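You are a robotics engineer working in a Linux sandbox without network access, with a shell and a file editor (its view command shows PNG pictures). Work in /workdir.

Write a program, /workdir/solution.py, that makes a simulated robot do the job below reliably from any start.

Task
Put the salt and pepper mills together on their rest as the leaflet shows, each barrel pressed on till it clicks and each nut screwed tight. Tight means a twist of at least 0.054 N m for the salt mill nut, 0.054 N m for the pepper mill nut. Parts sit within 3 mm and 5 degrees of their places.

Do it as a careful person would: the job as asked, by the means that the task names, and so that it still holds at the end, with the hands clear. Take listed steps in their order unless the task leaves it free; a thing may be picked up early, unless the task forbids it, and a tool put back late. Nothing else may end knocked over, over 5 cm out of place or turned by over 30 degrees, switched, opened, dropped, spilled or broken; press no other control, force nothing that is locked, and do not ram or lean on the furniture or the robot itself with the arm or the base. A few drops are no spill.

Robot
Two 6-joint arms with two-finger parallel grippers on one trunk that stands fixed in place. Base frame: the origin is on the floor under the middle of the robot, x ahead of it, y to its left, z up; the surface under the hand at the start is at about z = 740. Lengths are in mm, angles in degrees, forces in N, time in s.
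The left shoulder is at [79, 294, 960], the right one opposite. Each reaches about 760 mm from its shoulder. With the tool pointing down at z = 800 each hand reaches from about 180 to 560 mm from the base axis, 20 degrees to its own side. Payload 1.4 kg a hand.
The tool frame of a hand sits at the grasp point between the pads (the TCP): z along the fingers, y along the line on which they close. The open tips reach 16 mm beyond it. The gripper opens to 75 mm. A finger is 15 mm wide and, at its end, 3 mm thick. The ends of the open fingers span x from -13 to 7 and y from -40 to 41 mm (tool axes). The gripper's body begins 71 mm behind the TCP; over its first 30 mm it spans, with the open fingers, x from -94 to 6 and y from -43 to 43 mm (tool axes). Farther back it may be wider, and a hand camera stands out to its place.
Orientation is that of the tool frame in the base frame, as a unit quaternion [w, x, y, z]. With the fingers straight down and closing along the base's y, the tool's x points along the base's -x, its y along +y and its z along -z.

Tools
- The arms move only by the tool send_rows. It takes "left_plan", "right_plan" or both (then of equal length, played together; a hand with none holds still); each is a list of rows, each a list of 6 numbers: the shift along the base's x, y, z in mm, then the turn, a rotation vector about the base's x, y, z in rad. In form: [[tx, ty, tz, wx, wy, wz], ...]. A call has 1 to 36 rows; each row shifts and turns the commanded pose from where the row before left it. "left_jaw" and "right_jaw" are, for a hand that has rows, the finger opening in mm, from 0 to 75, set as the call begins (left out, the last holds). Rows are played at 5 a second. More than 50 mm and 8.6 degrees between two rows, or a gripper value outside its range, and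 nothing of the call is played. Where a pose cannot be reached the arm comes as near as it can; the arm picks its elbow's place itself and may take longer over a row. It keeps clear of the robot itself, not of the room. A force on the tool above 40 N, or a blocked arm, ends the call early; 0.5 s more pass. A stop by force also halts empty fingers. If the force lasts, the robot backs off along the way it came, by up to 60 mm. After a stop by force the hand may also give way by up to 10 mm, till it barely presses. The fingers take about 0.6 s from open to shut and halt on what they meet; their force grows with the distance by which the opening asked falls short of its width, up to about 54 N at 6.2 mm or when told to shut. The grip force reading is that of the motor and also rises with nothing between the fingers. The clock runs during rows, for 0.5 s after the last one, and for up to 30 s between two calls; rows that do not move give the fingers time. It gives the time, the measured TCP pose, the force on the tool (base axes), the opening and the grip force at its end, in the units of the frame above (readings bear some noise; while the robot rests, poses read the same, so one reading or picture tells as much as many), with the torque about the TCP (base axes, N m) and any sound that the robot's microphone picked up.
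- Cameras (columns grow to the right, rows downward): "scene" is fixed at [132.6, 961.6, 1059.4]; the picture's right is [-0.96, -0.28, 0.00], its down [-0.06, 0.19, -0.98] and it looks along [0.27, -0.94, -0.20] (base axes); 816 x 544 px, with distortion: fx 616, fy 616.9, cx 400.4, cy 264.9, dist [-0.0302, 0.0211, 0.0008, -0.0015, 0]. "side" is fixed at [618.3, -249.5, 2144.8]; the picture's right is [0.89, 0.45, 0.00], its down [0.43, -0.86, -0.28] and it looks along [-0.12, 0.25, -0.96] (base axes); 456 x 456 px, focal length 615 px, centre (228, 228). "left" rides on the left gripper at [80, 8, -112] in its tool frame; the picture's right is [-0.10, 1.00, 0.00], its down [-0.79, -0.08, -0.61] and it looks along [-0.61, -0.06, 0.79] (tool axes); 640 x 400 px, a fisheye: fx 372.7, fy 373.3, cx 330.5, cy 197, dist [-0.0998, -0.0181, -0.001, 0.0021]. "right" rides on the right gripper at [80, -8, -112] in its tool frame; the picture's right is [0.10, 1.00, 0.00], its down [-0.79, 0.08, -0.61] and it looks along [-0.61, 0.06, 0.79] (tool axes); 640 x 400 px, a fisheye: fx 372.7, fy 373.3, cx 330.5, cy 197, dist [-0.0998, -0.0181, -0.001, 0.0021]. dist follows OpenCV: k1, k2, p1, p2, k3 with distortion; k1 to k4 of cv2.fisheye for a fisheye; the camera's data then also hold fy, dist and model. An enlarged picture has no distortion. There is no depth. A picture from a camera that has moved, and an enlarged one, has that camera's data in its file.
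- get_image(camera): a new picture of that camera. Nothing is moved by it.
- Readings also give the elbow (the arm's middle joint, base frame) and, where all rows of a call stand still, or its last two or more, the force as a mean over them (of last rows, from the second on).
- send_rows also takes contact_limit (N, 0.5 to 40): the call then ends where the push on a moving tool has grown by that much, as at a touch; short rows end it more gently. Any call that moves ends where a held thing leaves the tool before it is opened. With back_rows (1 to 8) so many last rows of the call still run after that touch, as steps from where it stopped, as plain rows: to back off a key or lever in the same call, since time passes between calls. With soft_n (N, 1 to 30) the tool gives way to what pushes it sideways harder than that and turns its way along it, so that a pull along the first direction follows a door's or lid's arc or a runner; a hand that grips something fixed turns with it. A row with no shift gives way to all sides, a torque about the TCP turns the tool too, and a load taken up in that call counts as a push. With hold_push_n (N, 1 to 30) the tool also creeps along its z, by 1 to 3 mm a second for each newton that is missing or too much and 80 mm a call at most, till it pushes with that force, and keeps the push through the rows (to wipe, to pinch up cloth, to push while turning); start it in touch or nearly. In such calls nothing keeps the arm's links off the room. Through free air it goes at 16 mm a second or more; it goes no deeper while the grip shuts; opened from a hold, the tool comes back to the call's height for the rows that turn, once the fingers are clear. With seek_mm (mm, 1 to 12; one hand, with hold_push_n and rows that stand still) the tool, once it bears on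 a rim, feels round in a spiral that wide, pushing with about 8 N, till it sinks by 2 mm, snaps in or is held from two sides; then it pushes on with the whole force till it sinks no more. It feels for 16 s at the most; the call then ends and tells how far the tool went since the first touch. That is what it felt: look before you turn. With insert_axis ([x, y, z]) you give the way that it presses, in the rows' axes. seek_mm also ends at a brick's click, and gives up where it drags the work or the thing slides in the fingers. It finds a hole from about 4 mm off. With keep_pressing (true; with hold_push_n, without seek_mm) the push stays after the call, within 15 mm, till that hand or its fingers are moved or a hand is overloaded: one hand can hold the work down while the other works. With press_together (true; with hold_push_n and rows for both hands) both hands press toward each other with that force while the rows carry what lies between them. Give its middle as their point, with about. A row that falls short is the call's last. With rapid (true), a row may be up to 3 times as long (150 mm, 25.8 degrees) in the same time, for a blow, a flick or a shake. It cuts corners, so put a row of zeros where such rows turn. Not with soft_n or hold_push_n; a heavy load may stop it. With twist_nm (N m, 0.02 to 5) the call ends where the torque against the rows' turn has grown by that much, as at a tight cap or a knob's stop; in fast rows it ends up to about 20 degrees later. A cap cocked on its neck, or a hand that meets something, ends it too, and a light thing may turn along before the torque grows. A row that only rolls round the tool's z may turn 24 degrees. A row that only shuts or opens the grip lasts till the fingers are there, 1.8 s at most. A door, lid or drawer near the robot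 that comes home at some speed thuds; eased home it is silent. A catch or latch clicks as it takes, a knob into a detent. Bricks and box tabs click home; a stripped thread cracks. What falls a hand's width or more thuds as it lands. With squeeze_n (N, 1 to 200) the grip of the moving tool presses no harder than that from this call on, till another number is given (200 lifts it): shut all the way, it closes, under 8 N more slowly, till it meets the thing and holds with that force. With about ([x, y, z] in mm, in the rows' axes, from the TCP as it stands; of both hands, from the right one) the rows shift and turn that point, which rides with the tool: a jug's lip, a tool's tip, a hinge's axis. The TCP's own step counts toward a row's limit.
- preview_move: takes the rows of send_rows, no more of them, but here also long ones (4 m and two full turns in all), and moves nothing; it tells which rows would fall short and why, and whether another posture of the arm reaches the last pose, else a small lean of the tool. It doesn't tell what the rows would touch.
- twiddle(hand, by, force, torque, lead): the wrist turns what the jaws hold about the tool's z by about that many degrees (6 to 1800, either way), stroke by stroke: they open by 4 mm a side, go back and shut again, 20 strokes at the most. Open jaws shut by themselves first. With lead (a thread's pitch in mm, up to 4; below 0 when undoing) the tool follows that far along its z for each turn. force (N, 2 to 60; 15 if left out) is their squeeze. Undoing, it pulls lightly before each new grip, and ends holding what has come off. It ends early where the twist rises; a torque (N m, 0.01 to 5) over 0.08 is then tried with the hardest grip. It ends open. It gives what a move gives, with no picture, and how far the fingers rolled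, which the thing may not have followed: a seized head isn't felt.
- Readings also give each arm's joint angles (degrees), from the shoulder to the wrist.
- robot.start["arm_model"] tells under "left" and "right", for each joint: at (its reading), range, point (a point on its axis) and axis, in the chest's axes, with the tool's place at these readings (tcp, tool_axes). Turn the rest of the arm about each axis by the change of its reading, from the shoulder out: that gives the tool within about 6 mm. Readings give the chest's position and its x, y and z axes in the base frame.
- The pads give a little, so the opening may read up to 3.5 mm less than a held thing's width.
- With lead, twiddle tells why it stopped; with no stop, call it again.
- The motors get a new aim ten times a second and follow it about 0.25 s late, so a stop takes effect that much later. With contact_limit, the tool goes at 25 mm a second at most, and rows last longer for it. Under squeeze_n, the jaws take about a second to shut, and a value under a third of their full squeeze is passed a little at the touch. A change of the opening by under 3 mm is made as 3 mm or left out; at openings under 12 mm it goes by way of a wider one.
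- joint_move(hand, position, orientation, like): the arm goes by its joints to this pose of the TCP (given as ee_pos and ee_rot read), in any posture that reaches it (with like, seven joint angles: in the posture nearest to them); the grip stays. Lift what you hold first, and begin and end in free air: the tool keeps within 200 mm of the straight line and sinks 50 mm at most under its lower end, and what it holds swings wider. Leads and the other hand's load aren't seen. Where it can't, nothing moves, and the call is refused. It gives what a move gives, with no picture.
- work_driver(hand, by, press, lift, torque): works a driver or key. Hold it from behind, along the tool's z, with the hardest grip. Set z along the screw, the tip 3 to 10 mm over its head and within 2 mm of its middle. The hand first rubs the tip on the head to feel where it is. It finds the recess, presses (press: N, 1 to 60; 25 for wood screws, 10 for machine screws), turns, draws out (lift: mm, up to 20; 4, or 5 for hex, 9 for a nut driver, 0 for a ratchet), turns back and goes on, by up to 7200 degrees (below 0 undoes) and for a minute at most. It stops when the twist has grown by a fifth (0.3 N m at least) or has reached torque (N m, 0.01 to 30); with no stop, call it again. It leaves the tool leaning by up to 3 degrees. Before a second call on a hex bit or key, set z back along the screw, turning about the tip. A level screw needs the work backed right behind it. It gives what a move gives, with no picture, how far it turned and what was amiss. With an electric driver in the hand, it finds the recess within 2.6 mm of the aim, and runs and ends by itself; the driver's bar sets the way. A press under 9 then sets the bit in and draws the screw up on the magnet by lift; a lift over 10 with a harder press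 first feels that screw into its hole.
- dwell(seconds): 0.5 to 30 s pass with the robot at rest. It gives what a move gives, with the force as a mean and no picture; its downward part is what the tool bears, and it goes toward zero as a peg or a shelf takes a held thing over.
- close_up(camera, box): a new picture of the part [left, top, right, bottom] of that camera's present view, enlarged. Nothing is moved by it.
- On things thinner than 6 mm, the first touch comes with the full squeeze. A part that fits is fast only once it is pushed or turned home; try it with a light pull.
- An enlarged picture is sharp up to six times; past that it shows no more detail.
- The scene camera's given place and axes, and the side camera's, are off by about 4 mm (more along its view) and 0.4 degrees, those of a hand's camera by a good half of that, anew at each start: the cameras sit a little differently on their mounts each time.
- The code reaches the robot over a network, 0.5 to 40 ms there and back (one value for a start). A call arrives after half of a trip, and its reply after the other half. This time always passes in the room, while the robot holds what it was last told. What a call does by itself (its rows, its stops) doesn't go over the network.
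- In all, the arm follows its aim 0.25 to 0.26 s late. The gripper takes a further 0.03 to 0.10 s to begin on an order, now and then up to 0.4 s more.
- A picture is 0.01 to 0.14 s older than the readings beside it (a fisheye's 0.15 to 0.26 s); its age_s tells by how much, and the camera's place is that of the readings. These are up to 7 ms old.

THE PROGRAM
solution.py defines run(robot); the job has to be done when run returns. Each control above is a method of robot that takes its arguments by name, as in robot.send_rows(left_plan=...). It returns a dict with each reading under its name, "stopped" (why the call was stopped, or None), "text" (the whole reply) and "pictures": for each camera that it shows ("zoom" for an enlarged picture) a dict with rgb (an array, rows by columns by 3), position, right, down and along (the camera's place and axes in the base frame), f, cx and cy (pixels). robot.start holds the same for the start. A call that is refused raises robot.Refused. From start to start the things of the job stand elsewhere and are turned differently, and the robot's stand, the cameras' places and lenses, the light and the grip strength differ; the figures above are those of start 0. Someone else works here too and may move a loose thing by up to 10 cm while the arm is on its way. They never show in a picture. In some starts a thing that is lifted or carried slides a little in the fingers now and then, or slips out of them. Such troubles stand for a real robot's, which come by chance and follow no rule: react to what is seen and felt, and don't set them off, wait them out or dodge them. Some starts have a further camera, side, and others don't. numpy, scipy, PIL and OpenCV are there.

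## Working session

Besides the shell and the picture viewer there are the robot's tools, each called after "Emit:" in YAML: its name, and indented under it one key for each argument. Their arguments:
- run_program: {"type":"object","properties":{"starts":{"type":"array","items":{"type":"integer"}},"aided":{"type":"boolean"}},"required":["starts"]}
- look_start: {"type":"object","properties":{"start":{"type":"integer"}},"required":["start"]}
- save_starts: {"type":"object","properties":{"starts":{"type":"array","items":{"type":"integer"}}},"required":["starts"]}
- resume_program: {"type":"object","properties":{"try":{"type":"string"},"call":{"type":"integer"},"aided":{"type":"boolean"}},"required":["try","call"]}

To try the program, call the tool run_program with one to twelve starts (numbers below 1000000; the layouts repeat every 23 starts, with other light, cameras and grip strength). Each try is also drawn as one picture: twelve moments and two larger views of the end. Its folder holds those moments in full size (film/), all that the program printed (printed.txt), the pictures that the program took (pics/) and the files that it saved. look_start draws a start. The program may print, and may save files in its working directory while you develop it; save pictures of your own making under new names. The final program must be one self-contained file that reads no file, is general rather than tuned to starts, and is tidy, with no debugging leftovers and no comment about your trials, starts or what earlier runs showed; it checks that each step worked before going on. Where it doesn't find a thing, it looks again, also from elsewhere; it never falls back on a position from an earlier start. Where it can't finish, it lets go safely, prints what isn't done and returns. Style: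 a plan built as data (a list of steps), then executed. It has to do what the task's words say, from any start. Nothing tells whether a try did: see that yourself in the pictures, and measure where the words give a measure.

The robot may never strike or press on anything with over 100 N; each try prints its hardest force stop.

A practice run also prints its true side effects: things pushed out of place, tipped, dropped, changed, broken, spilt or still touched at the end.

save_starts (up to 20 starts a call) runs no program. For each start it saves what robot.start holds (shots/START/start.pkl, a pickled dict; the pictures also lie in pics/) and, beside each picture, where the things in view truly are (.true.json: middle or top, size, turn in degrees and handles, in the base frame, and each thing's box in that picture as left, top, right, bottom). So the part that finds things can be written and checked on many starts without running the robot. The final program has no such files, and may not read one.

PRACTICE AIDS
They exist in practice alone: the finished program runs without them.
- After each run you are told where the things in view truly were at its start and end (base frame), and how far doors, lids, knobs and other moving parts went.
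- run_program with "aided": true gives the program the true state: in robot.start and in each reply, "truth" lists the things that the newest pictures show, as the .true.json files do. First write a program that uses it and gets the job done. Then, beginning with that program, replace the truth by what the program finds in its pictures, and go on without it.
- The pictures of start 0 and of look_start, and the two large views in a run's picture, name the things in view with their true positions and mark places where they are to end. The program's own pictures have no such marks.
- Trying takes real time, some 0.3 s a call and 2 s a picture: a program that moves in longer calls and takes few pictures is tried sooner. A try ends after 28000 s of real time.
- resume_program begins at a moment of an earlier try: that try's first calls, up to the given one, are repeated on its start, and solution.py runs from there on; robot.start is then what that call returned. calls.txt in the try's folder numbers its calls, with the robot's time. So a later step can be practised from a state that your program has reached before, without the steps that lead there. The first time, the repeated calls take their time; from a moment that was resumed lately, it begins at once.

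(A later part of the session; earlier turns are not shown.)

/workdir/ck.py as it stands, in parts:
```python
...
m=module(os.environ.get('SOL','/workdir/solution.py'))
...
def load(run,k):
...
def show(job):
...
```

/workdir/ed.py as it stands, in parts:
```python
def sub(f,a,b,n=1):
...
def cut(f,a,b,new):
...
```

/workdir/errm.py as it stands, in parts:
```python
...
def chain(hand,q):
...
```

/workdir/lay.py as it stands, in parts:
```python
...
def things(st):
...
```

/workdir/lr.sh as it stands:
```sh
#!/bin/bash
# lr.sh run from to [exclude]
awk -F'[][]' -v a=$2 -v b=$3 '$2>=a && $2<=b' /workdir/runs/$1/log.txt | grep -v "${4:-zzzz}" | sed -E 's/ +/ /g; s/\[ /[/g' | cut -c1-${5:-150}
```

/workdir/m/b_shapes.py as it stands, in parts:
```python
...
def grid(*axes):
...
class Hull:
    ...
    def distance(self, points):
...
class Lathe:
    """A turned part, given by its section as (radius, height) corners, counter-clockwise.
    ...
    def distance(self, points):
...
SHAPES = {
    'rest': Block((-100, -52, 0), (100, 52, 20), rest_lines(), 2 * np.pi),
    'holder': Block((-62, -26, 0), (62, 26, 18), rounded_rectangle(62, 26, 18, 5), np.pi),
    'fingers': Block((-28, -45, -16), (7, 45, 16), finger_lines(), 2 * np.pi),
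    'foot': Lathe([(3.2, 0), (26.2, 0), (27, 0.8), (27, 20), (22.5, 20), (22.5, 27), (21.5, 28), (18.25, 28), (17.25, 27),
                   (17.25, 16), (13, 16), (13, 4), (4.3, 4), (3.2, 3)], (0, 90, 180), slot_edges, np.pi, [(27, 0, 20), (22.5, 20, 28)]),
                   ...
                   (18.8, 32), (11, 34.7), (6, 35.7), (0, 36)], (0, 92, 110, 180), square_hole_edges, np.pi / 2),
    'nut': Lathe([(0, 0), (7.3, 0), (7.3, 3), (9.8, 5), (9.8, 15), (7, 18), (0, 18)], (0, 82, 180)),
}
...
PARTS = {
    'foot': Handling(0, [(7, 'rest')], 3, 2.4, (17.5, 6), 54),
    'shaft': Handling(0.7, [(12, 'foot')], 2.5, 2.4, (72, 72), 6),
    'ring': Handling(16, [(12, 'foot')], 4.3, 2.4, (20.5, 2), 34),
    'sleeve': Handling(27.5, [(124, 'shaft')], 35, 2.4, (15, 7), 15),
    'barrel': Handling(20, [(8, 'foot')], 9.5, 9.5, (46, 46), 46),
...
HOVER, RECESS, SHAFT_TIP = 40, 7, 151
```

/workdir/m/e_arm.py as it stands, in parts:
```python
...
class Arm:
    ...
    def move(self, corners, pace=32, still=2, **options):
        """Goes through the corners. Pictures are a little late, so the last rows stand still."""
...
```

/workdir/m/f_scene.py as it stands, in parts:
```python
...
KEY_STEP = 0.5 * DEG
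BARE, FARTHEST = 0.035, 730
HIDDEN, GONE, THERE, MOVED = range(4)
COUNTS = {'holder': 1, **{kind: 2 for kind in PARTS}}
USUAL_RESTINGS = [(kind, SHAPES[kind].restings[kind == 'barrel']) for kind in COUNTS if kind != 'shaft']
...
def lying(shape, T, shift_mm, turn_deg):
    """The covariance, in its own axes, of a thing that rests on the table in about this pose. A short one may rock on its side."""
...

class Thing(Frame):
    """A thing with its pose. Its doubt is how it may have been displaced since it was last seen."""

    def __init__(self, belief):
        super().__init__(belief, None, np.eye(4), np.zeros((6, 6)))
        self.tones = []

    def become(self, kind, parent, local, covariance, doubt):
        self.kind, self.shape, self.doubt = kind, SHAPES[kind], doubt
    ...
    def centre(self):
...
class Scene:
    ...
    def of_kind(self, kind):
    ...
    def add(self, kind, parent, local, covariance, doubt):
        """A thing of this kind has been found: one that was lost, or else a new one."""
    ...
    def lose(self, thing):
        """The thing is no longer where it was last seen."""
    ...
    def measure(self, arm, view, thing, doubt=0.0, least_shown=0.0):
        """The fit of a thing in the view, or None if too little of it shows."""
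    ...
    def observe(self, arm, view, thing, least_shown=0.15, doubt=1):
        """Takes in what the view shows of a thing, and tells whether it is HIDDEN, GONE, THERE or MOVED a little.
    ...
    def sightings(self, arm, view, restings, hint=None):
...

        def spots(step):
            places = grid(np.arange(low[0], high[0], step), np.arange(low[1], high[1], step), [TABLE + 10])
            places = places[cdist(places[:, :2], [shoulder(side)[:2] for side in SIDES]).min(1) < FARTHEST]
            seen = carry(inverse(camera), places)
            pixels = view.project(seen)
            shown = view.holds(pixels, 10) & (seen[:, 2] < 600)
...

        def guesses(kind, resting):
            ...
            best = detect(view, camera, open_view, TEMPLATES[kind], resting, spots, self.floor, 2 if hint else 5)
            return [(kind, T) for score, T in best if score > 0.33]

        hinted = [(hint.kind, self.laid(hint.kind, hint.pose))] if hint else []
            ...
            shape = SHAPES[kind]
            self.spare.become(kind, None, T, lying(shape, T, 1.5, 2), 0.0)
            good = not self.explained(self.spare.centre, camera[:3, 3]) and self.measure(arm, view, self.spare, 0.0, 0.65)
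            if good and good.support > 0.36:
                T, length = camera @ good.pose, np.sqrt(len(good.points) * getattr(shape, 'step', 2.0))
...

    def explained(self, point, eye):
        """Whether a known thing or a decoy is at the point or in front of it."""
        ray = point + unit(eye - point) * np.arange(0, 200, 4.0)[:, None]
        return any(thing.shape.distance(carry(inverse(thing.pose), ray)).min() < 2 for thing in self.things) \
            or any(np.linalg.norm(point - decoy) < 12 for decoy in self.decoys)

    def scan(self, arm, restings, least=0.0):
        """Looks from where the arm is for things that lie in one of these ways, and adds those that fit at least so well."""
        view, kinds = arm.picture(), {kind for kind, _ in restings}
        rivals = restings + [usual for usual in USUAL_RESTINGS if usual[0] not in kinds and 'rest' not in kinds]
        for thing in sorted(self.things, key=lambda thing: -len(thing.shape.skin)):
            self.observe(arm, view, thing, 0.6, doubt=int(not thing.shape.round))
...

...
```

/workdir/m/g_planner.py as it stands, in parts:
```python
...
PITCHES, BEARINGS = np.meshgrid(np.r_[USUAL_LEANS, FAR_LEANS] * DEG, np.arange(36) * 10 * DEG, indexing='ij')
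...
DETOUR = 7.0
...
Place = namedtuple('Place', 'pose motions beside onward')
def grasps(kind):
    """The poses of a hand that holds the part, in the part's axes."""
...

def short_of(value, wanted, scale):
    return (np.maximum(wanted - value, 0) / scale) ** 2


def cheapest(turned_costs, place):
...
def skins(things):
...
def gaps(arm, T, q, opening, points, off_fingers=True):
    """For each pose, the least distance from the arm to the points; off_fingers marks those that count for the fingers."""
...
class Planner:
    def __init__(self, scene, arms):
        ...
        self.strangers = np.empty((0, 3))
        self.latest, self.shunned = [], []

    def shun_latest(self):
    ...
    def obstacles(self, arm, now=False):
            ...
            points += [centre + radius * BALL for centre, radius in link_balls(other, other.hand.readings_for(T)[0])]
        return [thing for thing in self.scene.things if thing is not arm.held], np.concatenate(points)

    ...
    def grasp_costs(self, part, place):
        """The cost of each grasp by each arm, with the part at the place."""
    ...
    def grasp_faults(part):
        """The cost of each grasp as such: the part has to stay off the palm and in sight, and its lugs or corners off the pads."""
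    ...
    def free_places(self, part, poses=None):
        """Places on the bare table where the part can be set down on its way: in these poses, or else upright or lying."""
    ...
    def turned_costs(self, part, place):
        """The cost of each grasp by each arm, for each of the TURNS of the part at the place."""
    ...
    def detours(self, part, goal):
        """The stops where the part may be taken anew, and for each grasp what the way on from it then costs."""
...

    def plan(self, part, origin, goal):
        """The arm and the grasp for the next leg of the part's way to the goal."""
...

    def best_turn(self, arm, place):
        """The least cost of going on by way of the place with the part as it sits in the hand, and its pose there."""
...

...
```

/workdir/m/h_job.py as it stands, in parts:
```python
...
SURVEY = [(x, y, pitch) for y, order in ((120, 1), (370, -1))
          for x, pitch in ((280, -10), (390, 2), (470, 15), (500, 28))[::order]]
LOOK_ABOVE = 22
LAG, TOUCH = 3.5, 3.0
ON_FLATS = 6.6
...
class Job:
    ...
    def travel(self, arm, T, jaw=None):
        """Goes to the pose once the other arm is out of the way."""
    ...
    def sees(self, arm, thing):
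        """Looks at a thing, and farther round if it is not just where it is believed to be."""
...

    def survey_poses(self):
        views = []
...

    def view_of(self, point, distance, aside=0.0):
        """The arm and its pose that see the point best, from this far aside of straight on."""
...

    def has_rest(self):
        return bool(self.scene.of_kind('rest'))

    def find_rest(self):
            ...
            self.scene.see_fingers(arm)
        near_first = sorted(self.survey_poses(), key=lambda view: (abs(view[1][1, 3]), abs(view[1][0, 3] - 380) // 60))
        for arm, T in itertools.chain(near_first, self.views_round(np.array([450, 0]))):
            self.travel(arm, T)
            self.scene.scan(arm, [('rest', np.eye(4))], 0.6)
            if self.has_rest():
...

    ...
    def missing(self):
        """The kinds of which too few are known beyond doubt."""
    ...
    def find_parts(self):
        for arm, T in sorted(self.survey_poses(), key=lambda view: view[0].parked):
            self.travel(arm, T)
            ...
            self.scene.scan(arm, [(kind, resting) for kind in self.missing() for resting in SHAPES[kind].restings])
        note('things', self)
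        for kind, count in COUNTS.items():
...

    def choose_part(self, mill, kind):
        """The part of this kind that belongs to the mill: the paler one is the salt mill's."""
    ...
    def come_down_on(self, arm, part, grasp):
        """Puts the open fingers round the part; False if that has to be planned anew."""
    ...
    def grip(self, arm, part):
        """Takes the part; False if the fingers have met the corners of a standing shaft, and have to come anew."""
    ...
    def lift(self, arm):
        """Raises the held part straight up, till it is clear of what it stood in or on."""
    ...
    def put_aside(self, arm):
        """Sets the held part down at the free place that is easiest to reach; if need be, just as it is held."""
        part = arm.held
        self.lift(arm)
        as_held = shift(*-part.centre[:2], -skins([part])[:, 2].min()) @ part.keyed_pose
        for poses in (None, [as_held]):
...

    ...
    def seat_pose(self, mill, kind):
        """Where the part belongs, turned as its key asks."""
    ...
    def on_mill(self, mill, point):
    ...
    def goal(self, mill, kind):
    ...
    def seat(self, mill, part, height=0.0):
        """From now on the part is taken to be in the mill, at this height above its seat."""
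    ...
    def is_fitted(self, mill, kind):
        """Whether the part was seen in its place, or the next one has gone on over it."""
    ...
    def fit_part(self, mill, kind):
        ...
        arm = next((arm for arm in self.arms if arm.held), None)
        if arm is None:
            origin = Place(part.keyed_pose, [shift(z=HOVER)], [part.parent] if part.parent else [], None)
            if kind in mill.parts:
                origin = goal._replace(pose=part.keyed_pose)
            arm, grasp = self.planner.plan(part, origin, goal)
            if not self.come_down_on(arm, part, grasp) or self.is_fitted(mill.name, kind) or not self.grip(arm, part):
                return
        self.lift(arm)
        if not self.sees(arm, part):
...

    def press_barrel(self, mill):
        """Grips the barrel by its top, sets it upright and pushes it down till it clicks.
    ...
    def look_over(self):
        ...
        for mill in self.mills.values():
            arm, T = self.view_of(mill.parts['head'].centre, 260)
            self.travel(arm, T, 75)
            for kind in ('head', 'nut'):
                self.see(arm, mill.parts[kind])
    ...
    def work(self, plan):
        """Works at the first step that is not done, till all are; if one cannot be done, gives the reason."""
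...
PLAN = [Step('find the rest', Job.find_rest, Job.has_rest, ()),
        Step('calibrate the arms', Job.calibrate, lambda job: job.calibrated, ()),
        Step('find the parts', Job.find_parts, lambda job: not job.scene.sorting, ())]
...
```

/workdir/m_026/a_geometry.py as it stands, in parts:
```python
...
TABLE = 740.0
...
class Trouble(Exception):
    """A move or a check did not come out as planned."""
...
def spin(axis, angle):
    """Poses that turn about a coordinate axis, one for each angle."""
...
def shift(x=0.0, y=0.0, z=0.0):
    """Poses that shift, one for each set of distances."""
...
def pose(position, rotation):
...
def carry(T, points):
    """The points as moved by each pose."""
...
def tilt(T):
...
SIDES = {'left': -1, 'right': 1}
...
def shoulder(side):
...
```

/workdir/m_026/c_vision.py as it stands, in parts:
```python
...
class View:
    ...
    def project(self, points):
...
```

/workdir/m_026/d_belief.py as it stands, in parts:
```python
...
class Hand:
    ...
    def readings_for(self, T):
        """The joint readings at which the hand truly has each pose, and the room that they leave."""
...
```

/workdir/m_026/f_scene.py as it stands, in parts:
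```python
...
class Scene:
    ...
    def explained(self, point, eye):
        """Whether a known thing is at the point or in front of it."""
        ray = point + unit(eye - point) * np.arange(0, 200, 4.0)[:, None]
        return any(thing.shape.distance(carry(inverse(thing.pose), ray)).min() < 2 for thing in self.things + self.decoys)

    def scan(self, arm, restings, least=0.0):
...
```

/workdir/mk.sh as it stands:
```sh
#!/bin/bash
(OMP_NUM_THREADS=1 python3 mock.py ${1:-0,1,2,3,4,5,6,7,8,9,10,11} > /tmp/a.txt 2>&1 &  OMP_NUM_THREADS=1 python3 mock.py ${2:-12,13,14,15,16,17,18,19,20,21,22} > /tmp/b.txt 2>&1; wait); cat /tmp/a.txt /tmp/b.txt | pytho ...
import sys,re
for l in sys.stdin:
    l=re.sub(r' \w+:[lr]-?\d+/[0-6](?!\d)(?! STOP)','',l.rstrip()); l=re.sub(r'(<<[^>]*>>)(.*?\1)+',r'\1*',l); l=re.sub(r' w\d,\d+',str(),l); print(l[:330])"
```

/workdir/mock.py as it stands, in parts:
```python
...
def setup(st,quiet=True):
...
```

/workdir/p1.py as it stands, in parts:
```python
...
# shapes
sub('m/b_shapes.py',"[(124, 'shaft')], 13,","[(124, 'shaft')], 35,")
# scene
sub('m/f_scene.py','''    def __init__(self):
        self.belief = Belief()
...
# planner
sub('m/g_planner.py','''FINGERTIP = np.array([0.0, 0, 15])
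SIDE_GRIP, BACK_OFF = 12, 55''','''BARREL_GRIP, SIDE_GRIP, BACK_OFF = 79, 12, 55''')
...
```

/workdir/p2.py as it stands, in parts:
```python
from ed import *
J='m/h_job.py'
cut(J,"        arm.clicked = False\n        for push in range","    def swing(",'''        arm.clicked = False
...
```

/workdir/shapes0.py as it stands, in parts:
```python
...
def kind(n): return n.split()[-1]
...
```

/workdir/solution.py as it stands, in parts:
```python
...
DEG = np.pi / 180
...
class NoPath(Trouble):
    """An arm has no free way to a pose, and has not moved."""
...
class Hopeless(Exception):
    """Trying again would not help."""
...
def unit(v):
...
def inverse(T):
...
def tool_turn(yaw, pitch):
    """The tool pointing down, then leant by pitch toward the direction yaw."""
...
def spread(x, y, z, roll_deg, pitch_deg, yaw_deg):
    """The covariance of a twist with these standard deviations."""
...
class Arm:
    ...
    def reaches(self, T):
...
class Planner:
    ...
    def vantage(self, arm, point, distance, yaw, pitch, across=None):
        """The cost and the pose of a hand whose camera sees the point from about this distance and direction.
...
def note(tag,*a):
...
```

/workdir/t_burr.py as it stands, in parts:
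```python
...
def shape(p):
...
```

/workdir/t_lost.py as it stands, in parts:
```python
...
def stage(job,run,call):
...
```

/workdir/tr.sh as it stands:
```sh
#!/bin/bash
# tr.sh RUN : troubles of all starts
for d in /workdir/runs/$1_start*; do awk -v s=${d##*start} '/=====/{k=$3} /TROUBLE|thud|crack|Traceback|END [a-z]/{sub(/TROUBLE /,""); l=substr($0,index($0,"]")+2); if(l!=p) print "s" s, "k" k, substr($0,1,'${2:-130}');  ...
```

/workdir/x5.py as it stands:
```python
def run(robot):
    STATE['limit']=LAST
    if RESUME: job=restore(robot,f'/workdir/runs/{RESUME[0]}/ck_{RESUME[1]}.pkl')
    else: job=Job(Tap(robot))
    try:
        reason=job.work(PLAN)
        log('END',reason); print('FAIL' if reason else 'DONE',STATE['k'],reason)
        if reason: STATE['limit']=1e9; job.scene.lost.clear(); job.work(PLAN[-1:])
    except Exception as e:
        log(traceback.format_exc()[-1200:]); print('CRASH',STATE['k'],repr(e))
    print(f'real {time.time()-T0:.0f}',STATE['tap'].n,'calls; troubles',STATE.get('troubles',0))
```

```bash
cd /workdir; python3 - <<'E'
from ed import *
f='m/f_scene.py'
sub(f,"BARE, FARTHEST = 0.035, 730\n","BARE, FARTHEST = 0.035, 725\n")
sub(f,'''        def spots(step):
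            places = grid(np.arange(low[0], high[0], step), np.arange(low[1], high[1], step), [TABLE + 10])
            places = places[cdist(places[:, :2], [shoulder(side)[:2] for side in SIDES]).min(1) < FARTHEST]
''','''        def spots(step):
            places = grid(np.arange(low[0], high[0], step), np.arange(low[1], high[1], step), [TABLE + 10])
''')
sub(f,'''            return [(kind, T) for score, T in best if score > 0.33]
''','''            return [(kind, T) for score, T in best if score > 0.33 and (kind not in PARTS or within_reach(T[:3, 3]))]
''')
sub(f,'''class Thing(Frame):''','''def within_reach(point):
    return any(np.linalg.norm((point - shoulder(side))[:2]) < FARTHEST for side in SIDES)


class Thing(Frame):''')
sub('m/b_shapes.py',"'nut': Lathe([(0, 0), (7.3, 0),","'nut': Lathe([(0, 9), (3.3, 9), (3.3, 0), (7.3, 0),")
E
python3 build.py x5.py 9000; OMP_NUM_THREADS=1 python3 - < /tmp/t.py | head -8; python3 - <<'E'
from lay import things
import numpy as np,collections
D=collections.defaultdict(list)
for st in range(23):
    for t in things(st):
        if 'centre' in t: c=t['centre']; D[t['name'].split()[-1]].append(round(min(np.hypot(c[0]-60,c[1]-y) for y in (-300,300))))
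for k,v in D.items(): print(k,len(v),sorted(v)[-5:],sorted(v)[:2])
E
```

```text
2664 lines
30 871 1.7s wide [('nut', 82, 61, 0.46, [319, 19, 749])] false []
      near [('nut', 82, 62, 0.46, [319, 19, 749])]
30 912 2.5s wide [('nut', 82, 62, 0.47, [318, 19, 749])] false []
      near [('nut', 82, 62, 0.48, [318, 19, 749])]
30 921 2.1s wide [] false []
      near [('nut', 83, 60, 0.47, [319, 16, 748])]
30 926 0.6s wide [('nut', 83, -136, 0.45, [318, 22, 750])] false []
      near [('nut', 85, -135, 0.47, [318, 23, 749])]
rest 23 [506, 509, 513, 529, 557] [303, 409]
foot 46 [526, 545, 558, 588, 647] [213, 224]
shaft 46 [630, 638, 655, 667, 681] [441, 470]
ring 46 [604, 637, 639, 671, 695] [207, 225]
sleeve 46 [620, 627, 637, 640, 678] [223, 293]
collar 46 [620, 635, 649, 672, 700] [299, 310]
head 46 [600, 603, 605, 610, 621] [196, 214]
barrel 46 [599, 613, 622, 691, 705] [290, 336]
nut 23 [565, 610, 626, 685, 704] [276, 312]
```

```bash
cd /workdir; python3 - <<'E'
from ed import *
f='m/f_scene.py'
sub(f,'''            return [(kind, T) for score, T in best if score > 0.33 and (kind not in PARTS or within_reach(T[:3, 3]))]
''','''            return [(kind, T) for score, T in best if score > 0.33]
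''')
sub(f,'''            good = not self.explained(self.spare.centre, camera[:3, 3]) and self.measure(arm, view, self.spare, 0.0, 0.65)
''','''            if shape.round and not within_reach(self.spare.centre) or self.explained(self.spare.centre, camera[:3, 3]):
                continue
            good = self.measure(arm, view, self.spare, 0.0, 0.65)
''')
E
python3 build.py x5.py 9000; cat > /tmp/t2.py <<'E'
from t_lost import *
run,k,P='026_start30',926,(318,22,750)
job=load(run,19); sc=job.scene; nut=job.choose_part(job.mills['salt'],'nut'); sc.lose(nut); sc.decoys=[]; S=m.SHAPES['nut']
arm,v=stage(job,run,k)
for t in sc.things:
    if t.kind in('rest','holder'): sc.observe(arm,v,t,0.6)
ims=[]
for b in (40,60,80,-136):
    T=m.shift(P[0],P[1],P[2]-10)@m.spin(2,b*m.DEG)@S.restings[1]
    sc.spare.become('nut',None,T,m.lying(S,T,3,3),0.0); F=sc.measure(arm,v,sc.spare); W=arm.camera.pose@F.pose
    print(b,F.support,np.degrees(np.arctan2(W[1,2],W[0,2])),m.tilt(W)/m.DEG,m.carry(W,S.centre[None])[0])
    u=v.project(m.carry(F.pose,S.centre[None]))[0].round().astype(int); r=int(v.f/F.pose[2,3]*18)
    im=cv2.resize(v.rgb[u[1]-r:u[1]+r,u[0]-r:u[0]+r,::-1],(300,300),interpolation=cv2.INTER_CUBIC)
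    for p in (v.project(m.carry(F.pose,F.points))+.5-u+r)*150/r: cv2.circle(im,tuple(p.astype(int).tolist()),1,(0,255,0),-1)
    ims.append(im)
cv2.imwrite('pics/m.png',np.hstack(ims))
E
OMP_NUM_THREADS=1 python3 - < /tmp/t2.py
```

```text
2666 lines
40 0.3467389084484432 40.42469417253508 82.4024443701723 [318.   25.7 747.7]
60 0.4014360151826019 59.106712622034244 82.74184283473996 [317.4  25.3 747.3]
80 0.28907804358192946 78.00012540338177 87.64876762938596 [316.8  22.8 748.8]
-136 0.45935431532174703 -132.21224740334696 82.74066980564784 [317.7  25.  748.4]
```

View /workdir/pics/m.png

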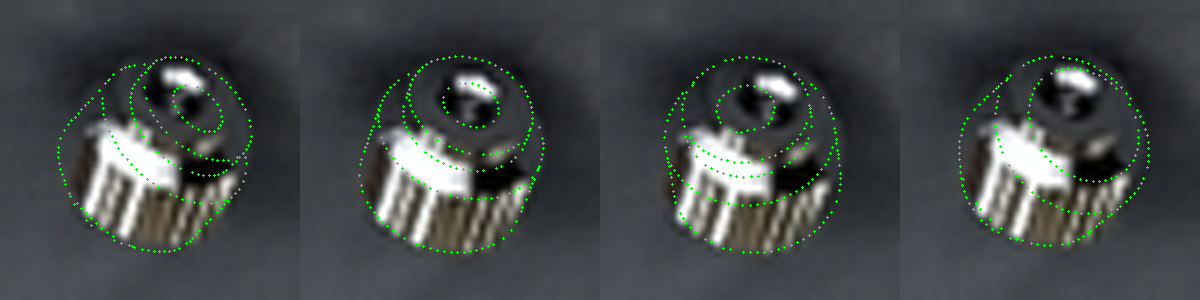

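```bash
cd /workdir; python3 - <<'E'
from ed import *
sub('m/b_shapes.py',"(0, 9), (3.3, 9), (3.3, 0), (7.3, 0),","(0, 4), (4.1, 0), (7.3, 0),")
f='m/f_scene.py'
sub(f,"        rivals = restings + [usual for usual in USUAL_RESTINGS if usual[0] not in kinds and 'rest' not in kinds]\n",
"        others = set(COUNTS if self.sorting else PARTS) - kinds if 'rest' not in kinds else []\n        rivals = restings + [usual for usual in USUAL_RESTINGS if usual[0] in others]\n")
sub(f,'''        """Whether a known thing or a decoy is at the point or in front of it."""
        ray = point + unit(eye - point) * np.arange(0, 200, 4.0)[:, None]
        return any(thing.shape.distance(carry(inverse(thing.pose), ray)).min() < 2 for thing in self.things) \\
            or any(np.linalg.norm(point - decoy) < 12 for decoy in self.decoys)
''','''        """Whether a known thing is at the point or in front of it."""
        ray = point + unit(eye - point) * np.arange(0, 200, 4.0)[:, None]
        return any(thing.shape.distance(carry(inverse(thing.pose), ray)).min() < 2 for thing in self.things + self.decoys)
''')
f='m/h_job.py'
cut(f,"    def survey_poses(self):","    def has_rest(self):",'''    def survey(self, order):
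        """Takes the hands over the table in this order of their poses, and gives the arm at each."""
        views = []
        for arm, (x, y, pitch) in itertools.product(self.arms, SURVEY):
            back, lean = grid([0, 15, 30], [0, 4, 8, 12]).T
            poses = shift(x - back, -y * SIDES[arm.side], 970) @ tool_turn(0, (pitch + lean) * DEG)
            views.append((arm, poses[arm.reaches(poses).argmax()]))
        for arm, T in sorted(views, key=lambda view: order(*view)):
            self.travel(arm, T)
            yield arm

    def visit(self, point, distance, aside=0.0):
        """Takes the hand that sees the point best to its view, this far aside of straight on, and gives that arm."""
        options = []
        for arm in self.arms:
            bearing = np.arctan2(*(point - shoulder(arm.side))[1::-1])
            cost, T = self.planner.vantage(arm, point, distance, bearing + aside, 15 * DEG)
            options.append((cost + arm.parked, arm, T))
        cost, arm, T = min(options, key=lambda option: option[0])
        if not np.isfinite(cost):
            raise NoPath('no hand gets a view of the place')
        self.travel(arm, T, 75)
        return arm

    def tour(self, place):
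        """Visits views of the table that begin with the place and then spread from it, and gives the arm at each."""
        place = np.r_[place[:2], TABLE]
        spots = sorted(grid([300, 480, 660], np.arange(-440, 441, 220), [TABLE]), key=lambda spot: np.linalg.norm(spot - place))
        for point, aside in [(place, 0), (place, 50), *((spot, aside) for aside in (0, -45) for spot in spots)]:
            with suppress(NoPath):
                yield self.visit(point, 350, aside * DEG * np.sign(point[1] + 1))

    def seek(self, thing):
        """Finds a lost thing again: in the mill over which it was lost, or else on the table."""
        last = thing.centre
        for mill in self.mills.values():
            if thing.kind in PARTS and thing.kind not in mill.parts and self.on_mill(mill, last):
                arm = self.visit(self.seat_pose(mill, thing.kind)[:3, 3] + thing.shape.centre, 200)
                self.scene.add(thing.kind, None, thing.pose, thing.doubt, thing.doubt)
                self.seat(mill, thing)
                if self.sees(arm, thing) and max(thing.supports, default=0) > 0.5:
                    return
                self.lose(thing)
        restings = [(thing.kind, resting) for resting in thing.shape.restings]
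        for count, arm in enumerate(self.tour(last)):
            self.scene.scan(arm, restings, 0.42 if count > 16 else 0.45 if thing.kind == 'nut' else 0.55)
            if thing not in self.scene.lost:
                thing.doubt = thing.doubt + thing.shape.round * spread(3, 3, 3, 4, 4, 0)
                return
        raise Hopeless(f'the {thing.kind} cannot be found again')

''')
cut(f,"        near_first = sorted(self.survey_poses()","            self.scene.scan(arm, [('rest'",'''        for arm in itertools.chain(self.survey(lambda _, T: (abs(T[1, 3]), abs(T[0, 3] - 380) // 60)), self.tour(MIDDLE)):
''')
cut(f,"        for arm, T in sorted(self.survey_poses(), key=lambda view: view[0].parked):","        note('things', self)",'''        for arm in self.survey(lambda arm, _: arm.parked):
            self.scene.scan(arm, USUAL_RESTINGS)
        for arm in self.tour(MIDDLE) if self.missing() else []:
            self.scene.scan(arm, [(kind, resting) for kind in self.missing() for resting in SHAPES[kind].restings])
            if not self.missing():
                break
''')
sub(f,'''            arm, T = self.view_of(mill.parts['head'].centre, 260)
            self.travel(arm, T, 75)
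''','''            arm = self.visit(mill.parts['head'].centre, 260)
''')
sub(f,"LOOK_ABOVE = 22\n","MIDDLE, LOOK_ABOVE = (450, 0), 22\n")
E
grep -n "view_of\|views_round\|survey_poses" m/*.py *.py | grep -v solution.py
```

```text
(no output)
```

```bash
cd /workdir; python3 - <<'E'
from ed import *
f='m/h_job.py'
sub(f,'''                arm = self.visit(self.seat_pose(mill, thing.kind)[:3, 3] + thing.shape.centre, 200)
                self.scene.add(thing.kind, None, thing.pose, thing.doubt, thing.doubt)
                self.seat(mill, thing)
                if self.sees(arm, thing) and max(thing.supports, default=0) > 0.5:
                    return
''','''                self.scene.add(thing.kind, None, thing.pose, thing.doubt, thing.doubt)
                self.seat(mill, thing)
                with suppress(NoPath):
                    if self.sees(self.visit(thing.centre, 200), thing) and max(thing.supports, default=0) > 0.5:
                        return
''')
cut(f,"        if arm is None:\n            origin = Place(","        self.lift(arm)\n        if not self.sees(arm, part):",'''        if arm is None:
            origin = goal._replace(pose=part.keyed_pose) if kind in mill.parts else origin_of(part)
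            arm, grasp = self.planner.plan(part, origin, goal)
            if arm is None:
                return self.clear_way(part, origin, goal)
            if not self.come_down_on(arm, part, grasp) or self.is_fitted(mill.name, kind) or not self.grip(arm, part):
                return
''')
sub(f,'''    def press_barrel(self, mill):''','''    def clear_way(self, part, origin, goal):
        """Puts aside a loose part that keeps the hands from this one."""
        built = [thing for mill in self.mills.values() for thing in mill.parts.values()]
        loose = [thing for thing in self.scene.things if thing.kind in PARTS and thing not in [part, *built]]
        for thing in self.planner.blockers(part, origin, goal, loose):
            arm, grasp = self.planner.plan(thing, origin_of(thing))
            if arm:
                if self.come_down_on(arm, thing, grasp) and self.grip(arm, thing):
                    self.put_aside(arm)
                return
        raise Trouble(f'no way is found to bring the {part.kind} to its place')

    def press_barrel(self, mill):''')
f='m/g_planner.py'
sub(f,'''def short_of(value''','''def origin_of(part):
    return Place(part.keyed_pose, [shift(z=HOVER)], [part.parent] if part.parent else [], None)


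def short_of(value''')
cut(f,"    def plan(self, part, origin, goal):","    def best_turn(",'''    def plan(self, part, origin, goal=None):
        """The arm and the grasp, if there are any, for the next leg of the part's way to the goal, or else to any free place."""
        first = self.grasp_costs(part, origin) + self.grasp_faults(part)
        ends = [goal] if goal else self.free_places(part)
        total = first + np.min([cheapest(self.turned_costs(part, end), end) for end in ends], axis=0, initial=np.inf)
        if goal and total.min() > DETOUR + 5:
            total = first + self.detours(part, goal)[1]
        if not np.isfinite(total.min()):
            return None, None
        which, *grasp = np.unravel_index(total.argmin(), total.shape)
        note('plan', part, self.arms[which], grasp, first[which][tuple(grasp)], total.min())
        return self.arms[which], grasps(part.kind)[tuple(grasp)]

    def blockers(self, part, origin, goal, loose):
        """Those of the loose things that are in the way of the grasp that would be best without them, the worst first."""
        self.ignored = loose
        arm, grasp = self.plan(part, origin, goal)
        self.ignored = []
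        if arm is None:
            return []
        T = shift(z=np.array([0, HOVER])) @ origin.pose @ grasp
        gap = {thing: gaps(arm, T, arm.hand.readings_for(T)[0], PARTS[part.kind].width + 14, skins([thing])).min() for thing in loose}
        return sorted((thing for thing in loose if gap[thing] < 5), key=gap.get)

''')
sub(f,"        self.latest, self.shunned = [], []\n","        self.latest, self.shunned, self.ignored = [], [], []\n")
sub(f,"if thing is not arm.held], np.concatenate(points)","if thing not in [arm.held, *self.ignored]], np.concatenate(points)")
E
python3 build.py x5.py 9000; cat > /tmp/t.py <<'E'
from ck import *
import time,re
job=load('026_start26',3); show(job)
E
OMP_NUM_THREADS=1 python3 - < /tmp/t.py; ./lg.sh 026_start26 3 30
```

```text
2692 lines
rest [401. -43. 750.] 0
head [429. 130. 758.] 0
barrel [567. 112. 766.] 91
ring [316. 209. 751.] 0
sleeve [382.  61. 751.] 0
sleeve [481. 212. 751.] 0
foot [637. -19. 754.] 0
foot [590. 220. 754.] 0
nut [524. 230. 749.] 0
nut [551. -32. 749.] 0
collar [605. 356. 750.] 0
head [416. 333. 758.] 0
holder [ 562. -157.  749.] 0
shaft [ 561. -189.  828.] 1
shaft [ 564. -125.  828.] 0
ring [ 485. -231.  751.] 0
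collar [ 677. -178.  750.] 0
barrel [ 458. -319.  766.] 91
[81] ===== 3 fit the salt mill's foot clock 126 real 307 cpu 39
[81] PLAN foot at [636.7 -18.7 754.1] left pitch 42 bearing 250 pick 0.5 total 1.0
[84] v52 l see foot 0.06 s1 n456 d[ 0.  -0.5  0.  -0.1 -0.3] 
[85] v53 l see foot 0.14 s4 n443 d[34.2 27.9  0.2  0.3  0.1] MOVED
[85] TROUBLE the foot is not where it should be
[88] v54 l see holder 0.92 s2 n127 d[ 1.1 -0.9  0.7 -0.1  0. ] 
[88] v54 l see collar 0.61 s3 n234 d[-0.3 -0.2  0.6 -0.6 -0.2] 
[88] v54 l see nut 0.61 s2 n160 d[-0.8  1.3  1.8 -0.4  0.3] 
[89] v55 inspect foot 0.59 at [ 625.7 -117.8] -> [('foot', 0.71, 10.4), ('foot', 0.4, 2.6), ('head', 0.42, 1.8)]
[89] v55 l see foot 0.71 s1 n389 d[-0.  -0.  -0.5 -0.2  0.2] 
[89]     key 112.5 now 112.5 peak 37 next 12 world 112.5
[89] TROUBLE no way is found to bring the foot to its place
[90] TROUBLE no way is found to bring the foot to its place
[91] TROUBLE no way is found to bring the foot to its place
[92] TROUBLE no way is found to bring the foot to its place
[93] TROUBLE no way is found to bring the foot to its place
[94] TROUBLE no way is found to bring the foot to its place
[95] TROUBLE no way is found to bring the foot to its place
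[96] TROUBLE no way is found to bring the foot to its place
[97] TROUBLE no way is found to bring the foot to its place
[98] TROUBLE no way is found to bring the foot to its place
[99] TROUBLE no way is found to bring the foot to its place
[100] TROUBLE no way is found to bring the foot to its place
[101] TROUBLE no way is found to bring the foot to its place
[101] END no way is found to bring the foot to its place
[101] ===== 26 take the hands away clock 199 real 453 cpu 85
```

```bash
cd /workdir; cat > t_block.py <<'E'
# mock with one part moved next to other things: t_block.py LAYOUTS N SEED
import sys,time,numpy as np
import mock; from mock import m
def trial(st,move):
    robot,job=mock.setup(st); out=[]; t0=time.time()
    part=move(job); mill='salt' if part is job.choose_part(job.mills['salt'],part.kind) else 'pepper'
    def note(tag,*a):
        if tag=='plan': out.append(f'{a[0].kind[:3]}:{a[1].side[0]}{m.PITCHES[tuple(a[2])]/m.DEG:.0f}/{a[4]:.0f}')
        if tag=='place' and not a[1]: out.append('STOP')
        if tag=='step' and 'press' in a[1].words: robot.width=50
        if tag=='TROUBLE': out.append(f'<<{a[0]}>>')
    m.note=note
    r=job.work(m.PLAN[3:7])
    print(st,part.kind,part.centre.round(),f'{time.time()-t0:.0f}s',' '.join(out),r or '',flush=True)
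def s26(job):
    p=min(job.scene.of_kind('foot'),key=lambda t:np.linalg.norm(t.centre[:2]-[637,-19])); p.local[:2,3]=625.7,-117.8; return p
if __name__=='__main__': trial(3,s26)
E
OMP_NUM_THREADS=1 python3 t_block.py
```

```text
3 foot [357. -44. 767.] 14s foo:r30/2 sha:r54/9 foo:r30/2 foo:l18/0 sha:r24/0 sha:l-42/8 
```

```bash
cd /workdir; ./mk.sh
```

```text
Still running in the background as job /tmp/bash_jobs.1000/40d7e5866011 (pid 10626).
```

```bash
cd /workdir; ./tr.sh 026 150 | grep -v "^s26\|^s30\|^s28 k19\|^s31 k22"; ./lr.sh 026_start42 900 918 "key "; ./lr.sh 026_start42 1465 1480 "key "
```

```text
s23 k16 [697] the collar is not between the fingers
s23 k20 [1003] the nut is not between the fingers
s27 k11 [472] !! send_rows stopped in row 8 (left hand): the held thing left the tool; the commanded pose is now the measured one heard: thud | stopped in row
s27 k11 [472] the left arm was stopped: stopped in row 8 (left hand): the held thing left the tool; the commanded pose is now the measured one
s27 k23 [1502] the nut is not between the fingers
s27 k23 [1562] a pose was out of the reach of the right arm
s28 k11 [469] the left arm was stopped: stopped in row 8 (left hand): the held thing left the tool; the commanded pose is now the measured one
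s28 k12 [567] the left arm was stopped: stopped in row 1 (left hand): the force on the tool passed its limit at 40 N (the readings are from after the stop); t
s28 k16 [760] the left arm was stopped: stopped in row 7 (left hand): the held thing left the tool; the commanded pose is now the measured one
s28 k17 [1065] no free path is found for the left arm
s32 k7 [320] a pose was out of the reach of the left arm
s32 k15 [648] the collar is not where it should be
s32 k16 [717] the collar is not between the fingers
s32 k23 [1576] the nut is not between the fingers
s36 k7 [271] the left arm was stopped: stopped in row 8 (left hand): the held thing left the tool; the commanded pose is now the measured one
s36 k20 [996] the nut is not between the fingers
s36 k20 [1075] the nut does not go down
s41 k11 [460] the left arm was stopped: stopped in row 4 (left hand): the held thing left the tool; the commanded pose is now the measured one
s41 k16 [721] !! send_rows stopped in row 8 (right hand): the held thing left the tool; the commanded pose is now the measured one heard: thud | stopped in ro
s41 k16 [721] the right arm was stopped: stopped in row 8 (right hand): the held thing left the tool; the commanded pose is now the measured one
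s42 k5 [208] the shaft is held up 11 mm above its seat
s42 k10 [478] the sleeve is not where it should be
s42 k17 [913] a pose is beyond the reach of the left arm
s42 k17 [976] the head is held up 21 mm above its seat
s42 k20 [1389] the nut is not between the fingers
s42 k20 [1396] a pose was out of the reach of the left arm
s42 k21 [1477] a pose is beyond the reach of the left arm
s44 k16 [615] the collar is not between the fingers
[902] v298 l see head 0.79 s11 n125 d[-1.3 1.3 0.2 -1.6 5.8] MOVED
[904] v299 l see head 0.74 s1 n138 d[-0.3 -0.1 0. -0.6 0. ] 
[907] grip head 50.5 force [0.9 -0.6 0.3] pads on part [2.6 0.3 13.6]
[909] v300 l see head 0.62 s6 n98 d[0.2 -0.6 -0.1 -1.8 0.3] 
[909] place 0.6409558153177242 True [541.1 199.7 865. ]
[910] WATCH cost 1.6 dist 300 from vertical 69 own 49 apart 90
[913] v301 l see rest 0.93 s3 n147 d[1.2 -0.7 0.3 -0.2 -0.1] 
[913] v301 l see head 0.59 s1 n104 d[-0. -0.2 -0.1 -0.1 0.1] 
[913] v302 r see head 0.62 s11 n97 d[-2.3 -1. -1. -1.2 -1.2] 
[913] v303 l see shaft 0.33 s5 n120 d[-1.5 -1.3 -0.4 -0.6 0.9] 
[913] v304 r see shaft 0.46 s1 n108 d[-1.6 -0. 0.8 0.3 0.2] 
[913] line_up miss [-0.8 2.8 5.8] turn [0.2 -0.1 40. ]
[913] TROUBLE a pose is beyond the reach of the left arm
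[916] v305 l see head 0.63 s2 n96 d[1.1 -2.1 -0.5 -4.4 -1.8] MOVED
[916] place 8.892171253212904 False [450. 0. 740.]
[1466] turned sq 33 by 29 Mz 150 30 [0.2 -2. -2.4] 
[1469] v481 l see nut 0.41 s5 n169 d[0.7 -0.1 1.5 -0. -0.2] 
[1477] turned sq 42 by 29 Mz 180 20 [0.6 -1.3 -1.1] 
[1477] TROUBLE a pose is beyond the reach of the left arm
```

```bash
cd /workdir; ./lr.sh 026_start42 860 1000 "key \|lower" | cut -c1-120; ./lr.sh 026_start42 1400 1465 "key " | cut -c1-120 | head -30;  ./lr.sh 026_start42 1477 1535 "key " | cut -c1-120 | head -30
```

```text
[877] wiggle 20.6 -> 21.5 [-1.5 0.5 1.9]
[878] wiggle 20.6 -> 21.4 [2.7 -1.8 1.8]
[879] wiggle 20.6 -> 12.2 [-0.5 0. -0.3]
[890] met 0.49728910809392346
[899] v295 r see head 0.72 s8 n90 d[-0.5 -1.1 0.5 5.5 -0.1] MOVED
[899] v296 l see head 0.64 s4 n136 d[-0.7 0.8 -0.2 -1.8 -3.2] MOVED
[899] v297 r see head 0.53 s8 n92 d[1.2 0.8 0. 0.8 -0.3] 
[899] SEATED salt head [-0.4 -0.6 0.5] tilt 5.4 TRUE foot(544.0,194.0,767.0 y169.0 t0) shaft(545.0,194.0,829.0 y-73.0 t0
[899] PLAN head at [540.4 198.9 878.4] left pitch 24 bearing 170 pick 0.0 total 0.1
[902] v298 l see head 0.79 s11 n125 d[-1.3 1.3 0.2 -1.6 5.8] MOVED
[904] v299 l see head 0.74 s1 n138 d[-0.3 -0.1 0. -0.6 0. ] 
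[907] grip head 50.5 force [0.9 -0.6 0.3] pads on part [2.6 0.3 13.6]
[909] v300 l see head 0.62 s6 n98 d[0.2 -0.6 -0.1 -1.8 0.3] 
[909] place 0.6409558153177242 True [541.1 199.7 865. ]
[910] WATCH cost 1.6 dist 300 from vertical 69 own 49 apart 90
[913] v301 l see rest 0.93 s3 n147 d[1.2 -0.7 0.3 -0.2 -0.1] 
[913] v301 l see head 0.59 s1 n104 d[-0. -0.2 -0.1 -0.1 0.1] 
[913] v302 r see head 0.62 s11 n97 d[-2.3 -1. -1. -1.2 -1.2] 
[913] v303 l see shaft 0.33 s5 n120 d[-1.5 -1.3 -0.4 -0.6 0.9] 
[913] v304 r see shaft 0.46 s1 n108 d[-1.6 -0. 0.8 0.3 0.2] 
[913] line_up miss [-0.8 2.8 5.8] turn [0.2 -0.1 40. ]
[913] TROUBLE a pose is beyond the reach of the left arm
[916] v305 l see head 0.63 s2 n96 d[1.1 -2.1 -0.5 -4.4 -1.8] MOVED
[916] place 8.892171253212904 False [450. 0. 740.]
[919] v306 l see head 0.65 s0 n101 d[-0.2 0.1 0.1 0.1 0.4] 
[934] v307 l see head 0.73 s3 n139 d[-0.4 -0.1 0.7 0.1 0.4] 
[934] PLAN head at [449.4 -0.5 758.1] left pitch 24 bearing 200 pick 0.8 total 0.9
[936] v308 l see head 0.73 s1 n133 d[-0.6 0.5 -0.2 0.3 0.1] 
[938] v309 l see head 0.71 s5 n137 d[0. -0.1 -0.1 0.6 0.4] 
[943] grip head 50.8 force [0.6 -0.7 -0.3] pads on part [1.8 0.1 12. ]
[946] v310 l see head 0.55 s2 n100 d[-0.4 0.2 -0.2 0.4 1. ] 
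[946] place 0.06069143395794541 True [541.1 199.7 865. ]
[947] WATCH cost 4.1 dist 350 from vertical 77 own 51 apart 75
[953] v311 l see head 0.67 s0 n107 d[0. -0.1 -0. -0.2 -0. ] 
[953] v312 r see head 0.77 s7 n97 d[-0.4 -2.2 -0.4 0.4 -1. ] 
[953] v313 l see shaft 0.37 s3 n120 d[1.6 -0.5 0. -0.1 -0.2] 
[953] v314 r see shaft 0.49 s4 n93 d[-3.7 -1.7 1. 0.2 1.1] 
[953] line_up miss [-2. -1.9 11.7] turn [0.5 -0.4 1.2]
[959] v315 l see head 0.68 s0 n102 d[0.2 0. -0.1 0. -0.1] 
[959] v316 r see head 0.77 s2 n95 d[0.1 -0.8 0.2 -0. -0.6] 
[959] v317 l see shaft 0.43 s0 n116 d[0.7 -0.4 -0.1 -0.1 -0.2] 
[959] v318 r see shaft 0.46 s2 n117 d[-1.6 -1.6 0.8 -0. 0.6] 
[959] line_up miss [-1.3 -0. 0. ] turn [0.5 0. 0.2]
[974] wiggle 20.4 -> 21.5 [1.6 -0.7 4.3]
[975] wiggle 20.4 -> 20.8 [-2.3 0.6 1.6]
[976] wiggle 20.4 -> 20.7 [1.8 0.2 3.8]
[976] TROUBLE the head is held up 21 mm above its seat
[982] v319 l see head 0.66 s0 n107 d[0.6 -0.9 0.1 -2.3 -1.7] MOVED
[1000] v320 l see head 0.72 s2 n134 d[0.6 -2.3 0.3 0.2 -0. ] 
[1000] PLAN head at [330.2 -69.1 758. ] left pitch 24 bearing 190 pick 0.8 total 0.8
[1400] v455 r see head 0.67 s3 n121 d[-0.8 -0.8 -0.2 0.2 -0.2] 
[1402] v456 l see nut 0.68 s2 n159 d[-0.9 -0.3 -0.4 -0.2 -0.5] 
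[1404] v457 r see head 0.60 s3 n125 d[0.1 -0.5 0.1 0. -0.2] 
[1404] v458 l see head 0.60 s3 n113 d[-0.6 -0.3 0.3 0.2 0.4] 
[1404] v459 r see nut 0.69 s1 n177 d[0.4 1.1 -0.6 -0.3 -0.3] 
[1404] v460 l see nut 0.69 s1 n160 d[-0. -0. 0.1 -0.2 -0.4] 
[1404] gap 0.32
[1413] turned sq 10 by 110 Mz 0 -20 [-3. 1.2 -5.3] 
[1416] v461 r see head 0.65 s3 n121 d[-0.6 -0.6 0.2 0.1 -0.2] 
[1416] v462 l see head 0.71 s6 n106 d[-1.8 0. -0.3 0.2 0.6] 
[1416] v463 r see nut 0.71 s3 n174 d[-0.1 0.9 -0.2 -0.3 0.1] 
[1416] v464 l see nut 0.72 s1 n164 d[-0.2 0.1 -0.1 0.1 -0. ] 
[1416] gap 0.32
[1421] turned sq 10 by 110 Mz -10 -30 [-0.6 -0.6 -2.2] 
[1424] v465 r see head 0.67 s30 n124 d[0.9 -1.4 0.5 0.2 -0.6] 
[1424] v466 l see head 0.70 s2 n98 d[-0.8 -0.4 -0.2 0.1 0.4] 
[1424] v467 r see nut 0.67 s1 n166 d[0.2 0.9 -0.2 0.4 0.6] 
[1424] v468 l see nut 0.68 s1 n169 d[0.1 -0.1 -0.1 0.5 -0.2] 
[1424] gap 0.36
[1429] turned sq 10 by 110 Mz 0 0 [0.1 -0.2 -0.9] 
[1432] v469 r see head 0.66 s3 n122 d[0.2 -0.6 0.3 0.1 -0.3] 
[1432] v470 l see head 0.65 s1 n113 d[-0.6 -0. -0.1 0.2 0.3] 
[1432] v471 r see nut 0.69 s1 n173 d[0.3 1.6 -0.5 0.1 0.5] 
[1432] v472 l see nut 0.73 s0 n169 d[0.1 0.2 -0.1 0.3 -0.1] 
[1432] gap 0.36
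[1437] turned sq 10 by 110 Mz 10 -10 [-0.3 0.6 -2.3] 
[1440] v473 r see head 0.65 s8 n124 d[0.3 -1. 0.3 0.2 -0.4] 
[1440] v474 l see head 0.65 s2 n108 d[-0.8 -0.5 -0.1 -0. 0.4] 
[1440] v475 r see nut 0.66 s1 n171 d[0.4 0.9 -0.3 0.2 0.3] 
[1440] v476 l see nut 0.69 s1 n173 d[0. -0.2 -0.1 0.2 -0.1] 
[1477] turned sq 42 by 29 Mz 180 20 [0.6 -1.3 -1.1] 
[1477] TROUBLE a pose is beyond the reach of the left arm
[1485] STROKE hold right pitch 90 turn pitch 24 angle 30 merit -7
[1488] v482 r see head 0.68 s11 n128 d[-1.9 1.4 -0.4 -0. -1.2] 
[1490] v483 r see head 0.66 s11 n100 d[0.7 -0.1 -1. 0.5 -0.5] 
[1499] v484 l see nut 0.61 s5 n169 d[-2.5 -1.1 -0.5 -1. -0.6] 
[1505] turned sq 24 by 29 Mz 190 40 [-0.7 -1.7 -3.4] 
[1507] v485 l see nut 0.61 s1 n169 d[-0.5 -0.8 -0.6 -0.4 0.1] 
[1512] turned sq 24 by 29 Mz 130 30 [-1.7 -0.5 -5.5] 
[1514] v486 l see nut 0.61 s1 n158 d[-0.1 -0.8 -0.5 -0.5 0.3] 
[1520] turned sq 33 by 29 Mz 220 20 [-0.9 -1. -3.5] 
[1522] v487 l see nut 0.60 s1 n160 d[0.1 -0.2 -0.4 -0.5 0.1] 
[1526] turned sq 33 by 29 Mz 190 10 [-0.5 -0.9 -2.7] 
[1528] v488 l see nut 0.59 s0 n164 d[0.3 -0.3 -0.6 -0.2 0.1] 
[1532] v489 r see head 0.70 s4 n121 d[-1.9 0.6 -0.8 -0.3 0.5] 
[1532] SEATED salt nut [-0. -0.9 1.3] tilt 1.0 TRUE foot(545.0,193.0,767.0 y166.0 t0) shaft(545.0,193.0,829.0 y78.0 t0) 
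[1532] ===== 22 fit the pepper mill's nut clock 2332 real 5026 cpu 157
[1532] PLAN nut at [396.9 151.4 749. ] left pitch 36 bearing 340 pick 2.3 total 2.9
```

```bash
cat /tmp/bash_jobs.1000/40d7e5866011/stdout
```

```text
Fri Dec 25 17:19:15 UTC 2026
0 51s 680c rin:l51/7 rin:r50/18 [hold r46 turn 18 140 m12] [hold l84 turn 30 60 m0] [hold l46 turn 12 150 m13] [hold l78 turn 36 60 m-0]
1 55s 699c bar:l126/9 STOP nut:r54/10 [hold r46 turn 42 100 m7] [hold r90 turn 36 30 m0] [hold l46 turn 42 100 m7] [hold r90 turn 42 60 m0]
2 77s 728c bar:l108/9 STOP bar:r120/9 STOP nut:r51/7 [hold r46 turn 24 130 m11] [hold r90 turn 12 60 m-0] [hold r46 turn 36 120 m9] [hold r90 turn 24 60 m3]
3 64s 699c rin:r54/9 bar:l114/9 STOP [hold l54 turn 12 150 m14] [hold l84 turn 30 60 m1] [hold l46 turn 24 130 m11] [hold l84 turn 30 60 m2]
4 45s 688c [hold l46 turn 30 110 m9] [hold l90 turn 24 60 m3] [hold l46 turn 24 140 m11] [hold l90 turn 18 60 m4]
5 62s 703c bar:r144/11 STOP [hold r46 turn 24 140 m12] [hold r90 turn 12 60 m5] [hold r46 turn 36 130 m10] [hold r90 turn 18 60 m3]
6 60s 702c bar:r120/9 STOP [hold r46 turn 30 140 m11] [hold r90 turn 12 60 m-0] [hold l46 turn 30 120 m10] [hold r84 turn 30 60 m2]
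7 50s 701c rin:l-30/12 STOP [hold r46 turn 30 120 m10] [hold l84 turn 36 60 m1] [hold l46 turn 30 130 m10] [hold r84 turn 36 50 m-0]
8 54s 710c bar:l114/8 STOP [hold r46 turn 30 140 m11] [hold r90 turn 12 60 m-0] [hold l46 turn 36 120 m9] [hold r84 turn 30 60 m2]
9 53s 698c rin:l51/8 bar:l108/9 STOP bar:l57/9 [hold r46 turn 24 130 m10] [hold r90 turn 18 60 m5] [hold r46 turn 42 80 m5] [hold r84 turn 36 40 m-2]
10 44s 684c rin:l51/8 rin:l54/7 [hold l46 turn 6 150 m14] [hold l84 turn 12 60 m3] [hold l46 turn 6 150 m14] [hold l84 turn 6 60 m3]
11 57s 704c rin:l54/7 bar:r-66/8 STOP [hold r46 turn 36 120 m9] [hold r90 turn 24 60 m3] [hold r46 turn 30 130 m11] [hold r90 turn 18 60 m2]
12 92s 767c rin:l18/9 STOP rin:r51/15 STOP bar:l102/9 STOP bar:r114/9 STOP [hold r46 turn 12 140 m12] [hold r84 turn 24 60 m1] [hold r46 turn 36 120 m9] [hold r90 turn 24 60 m3]
13 46s 687c rin:l-30/9 [hold l46 turn 30 110 m9] [hold l90 turn 24 60 m3] [hold l46 turn 24 140 m11] [hold l90 turn 18 60 m3]
14 48s 682c <<no free path is found for the left arm>> rin:l54/8 [hold r46 turn 6 150 m14] [hold r84 turn 24 60 m2] [hold r46 turn 36 130 m10] [hold r90 turn 18 60 m3]
15 45s 684c rin:l54/8 [hold r46 turn 24 140 m12] [hold r90 turn 12 60 m4] [hold r46 turn 30 130 m11] [hold r90 turn 18 60 m3]
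16 41s 686c [hold l46 turn 30 130 m11] [hold l90 turn 18 60 m5] [hold l46 turn 24 130 m11] [hold l90 turn 12 50 m-1]
17 57s 699c rin:l54/7 bar:l108/9 STOP [hold r46 turn 24 120 m10] [hold l84 turn 36 50 m-0] [hold l46 turn 30 120 m9] [hold r90 turn 30 60 m2]
18 47s 676c rin:r51/8 [hold l46 turn 6 150 m14] [hold l78 turn 36 60 m-0] [hold l46 turn 24 140 m11] [hold l84 turn 30 60 m1]
19 53s 708c bar:r126/17 STOP [hold r46 turn 24 110 m9] [hold r90 turn 30 30 m1] [hold r46 turn 36 110 m8] [hold r90 turn 30 40 m3]
20 45s 683c rin:r54/10 bar:l78/8 [hold r46 turn 30 130 m10] [hold l84 turn 30 60 m2] [hold l46 turn 12 150 m13] [hold r84 turn 24 60 m1]
21 37s 678c [hold r46 turn 24 120 m10] [hold l84 turn 36 50 m-0] [hold l46 turn 30 120 m10] [hold r90 turn 30 60 m1]
22 46s 680c rin:l54/21 [hold r46 turn 30 120 m10] [hold r90 turn 18 60 m3] [hold r46 turn 6 150 m14] [hold r84 turn 24 60 m2]
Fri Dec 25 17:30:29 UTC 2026
```

```bash
cd /workdir; rm -rf m_027; cp -r m m_027; python3 build.py x5.py 9000
```

```text
2692 lines
```

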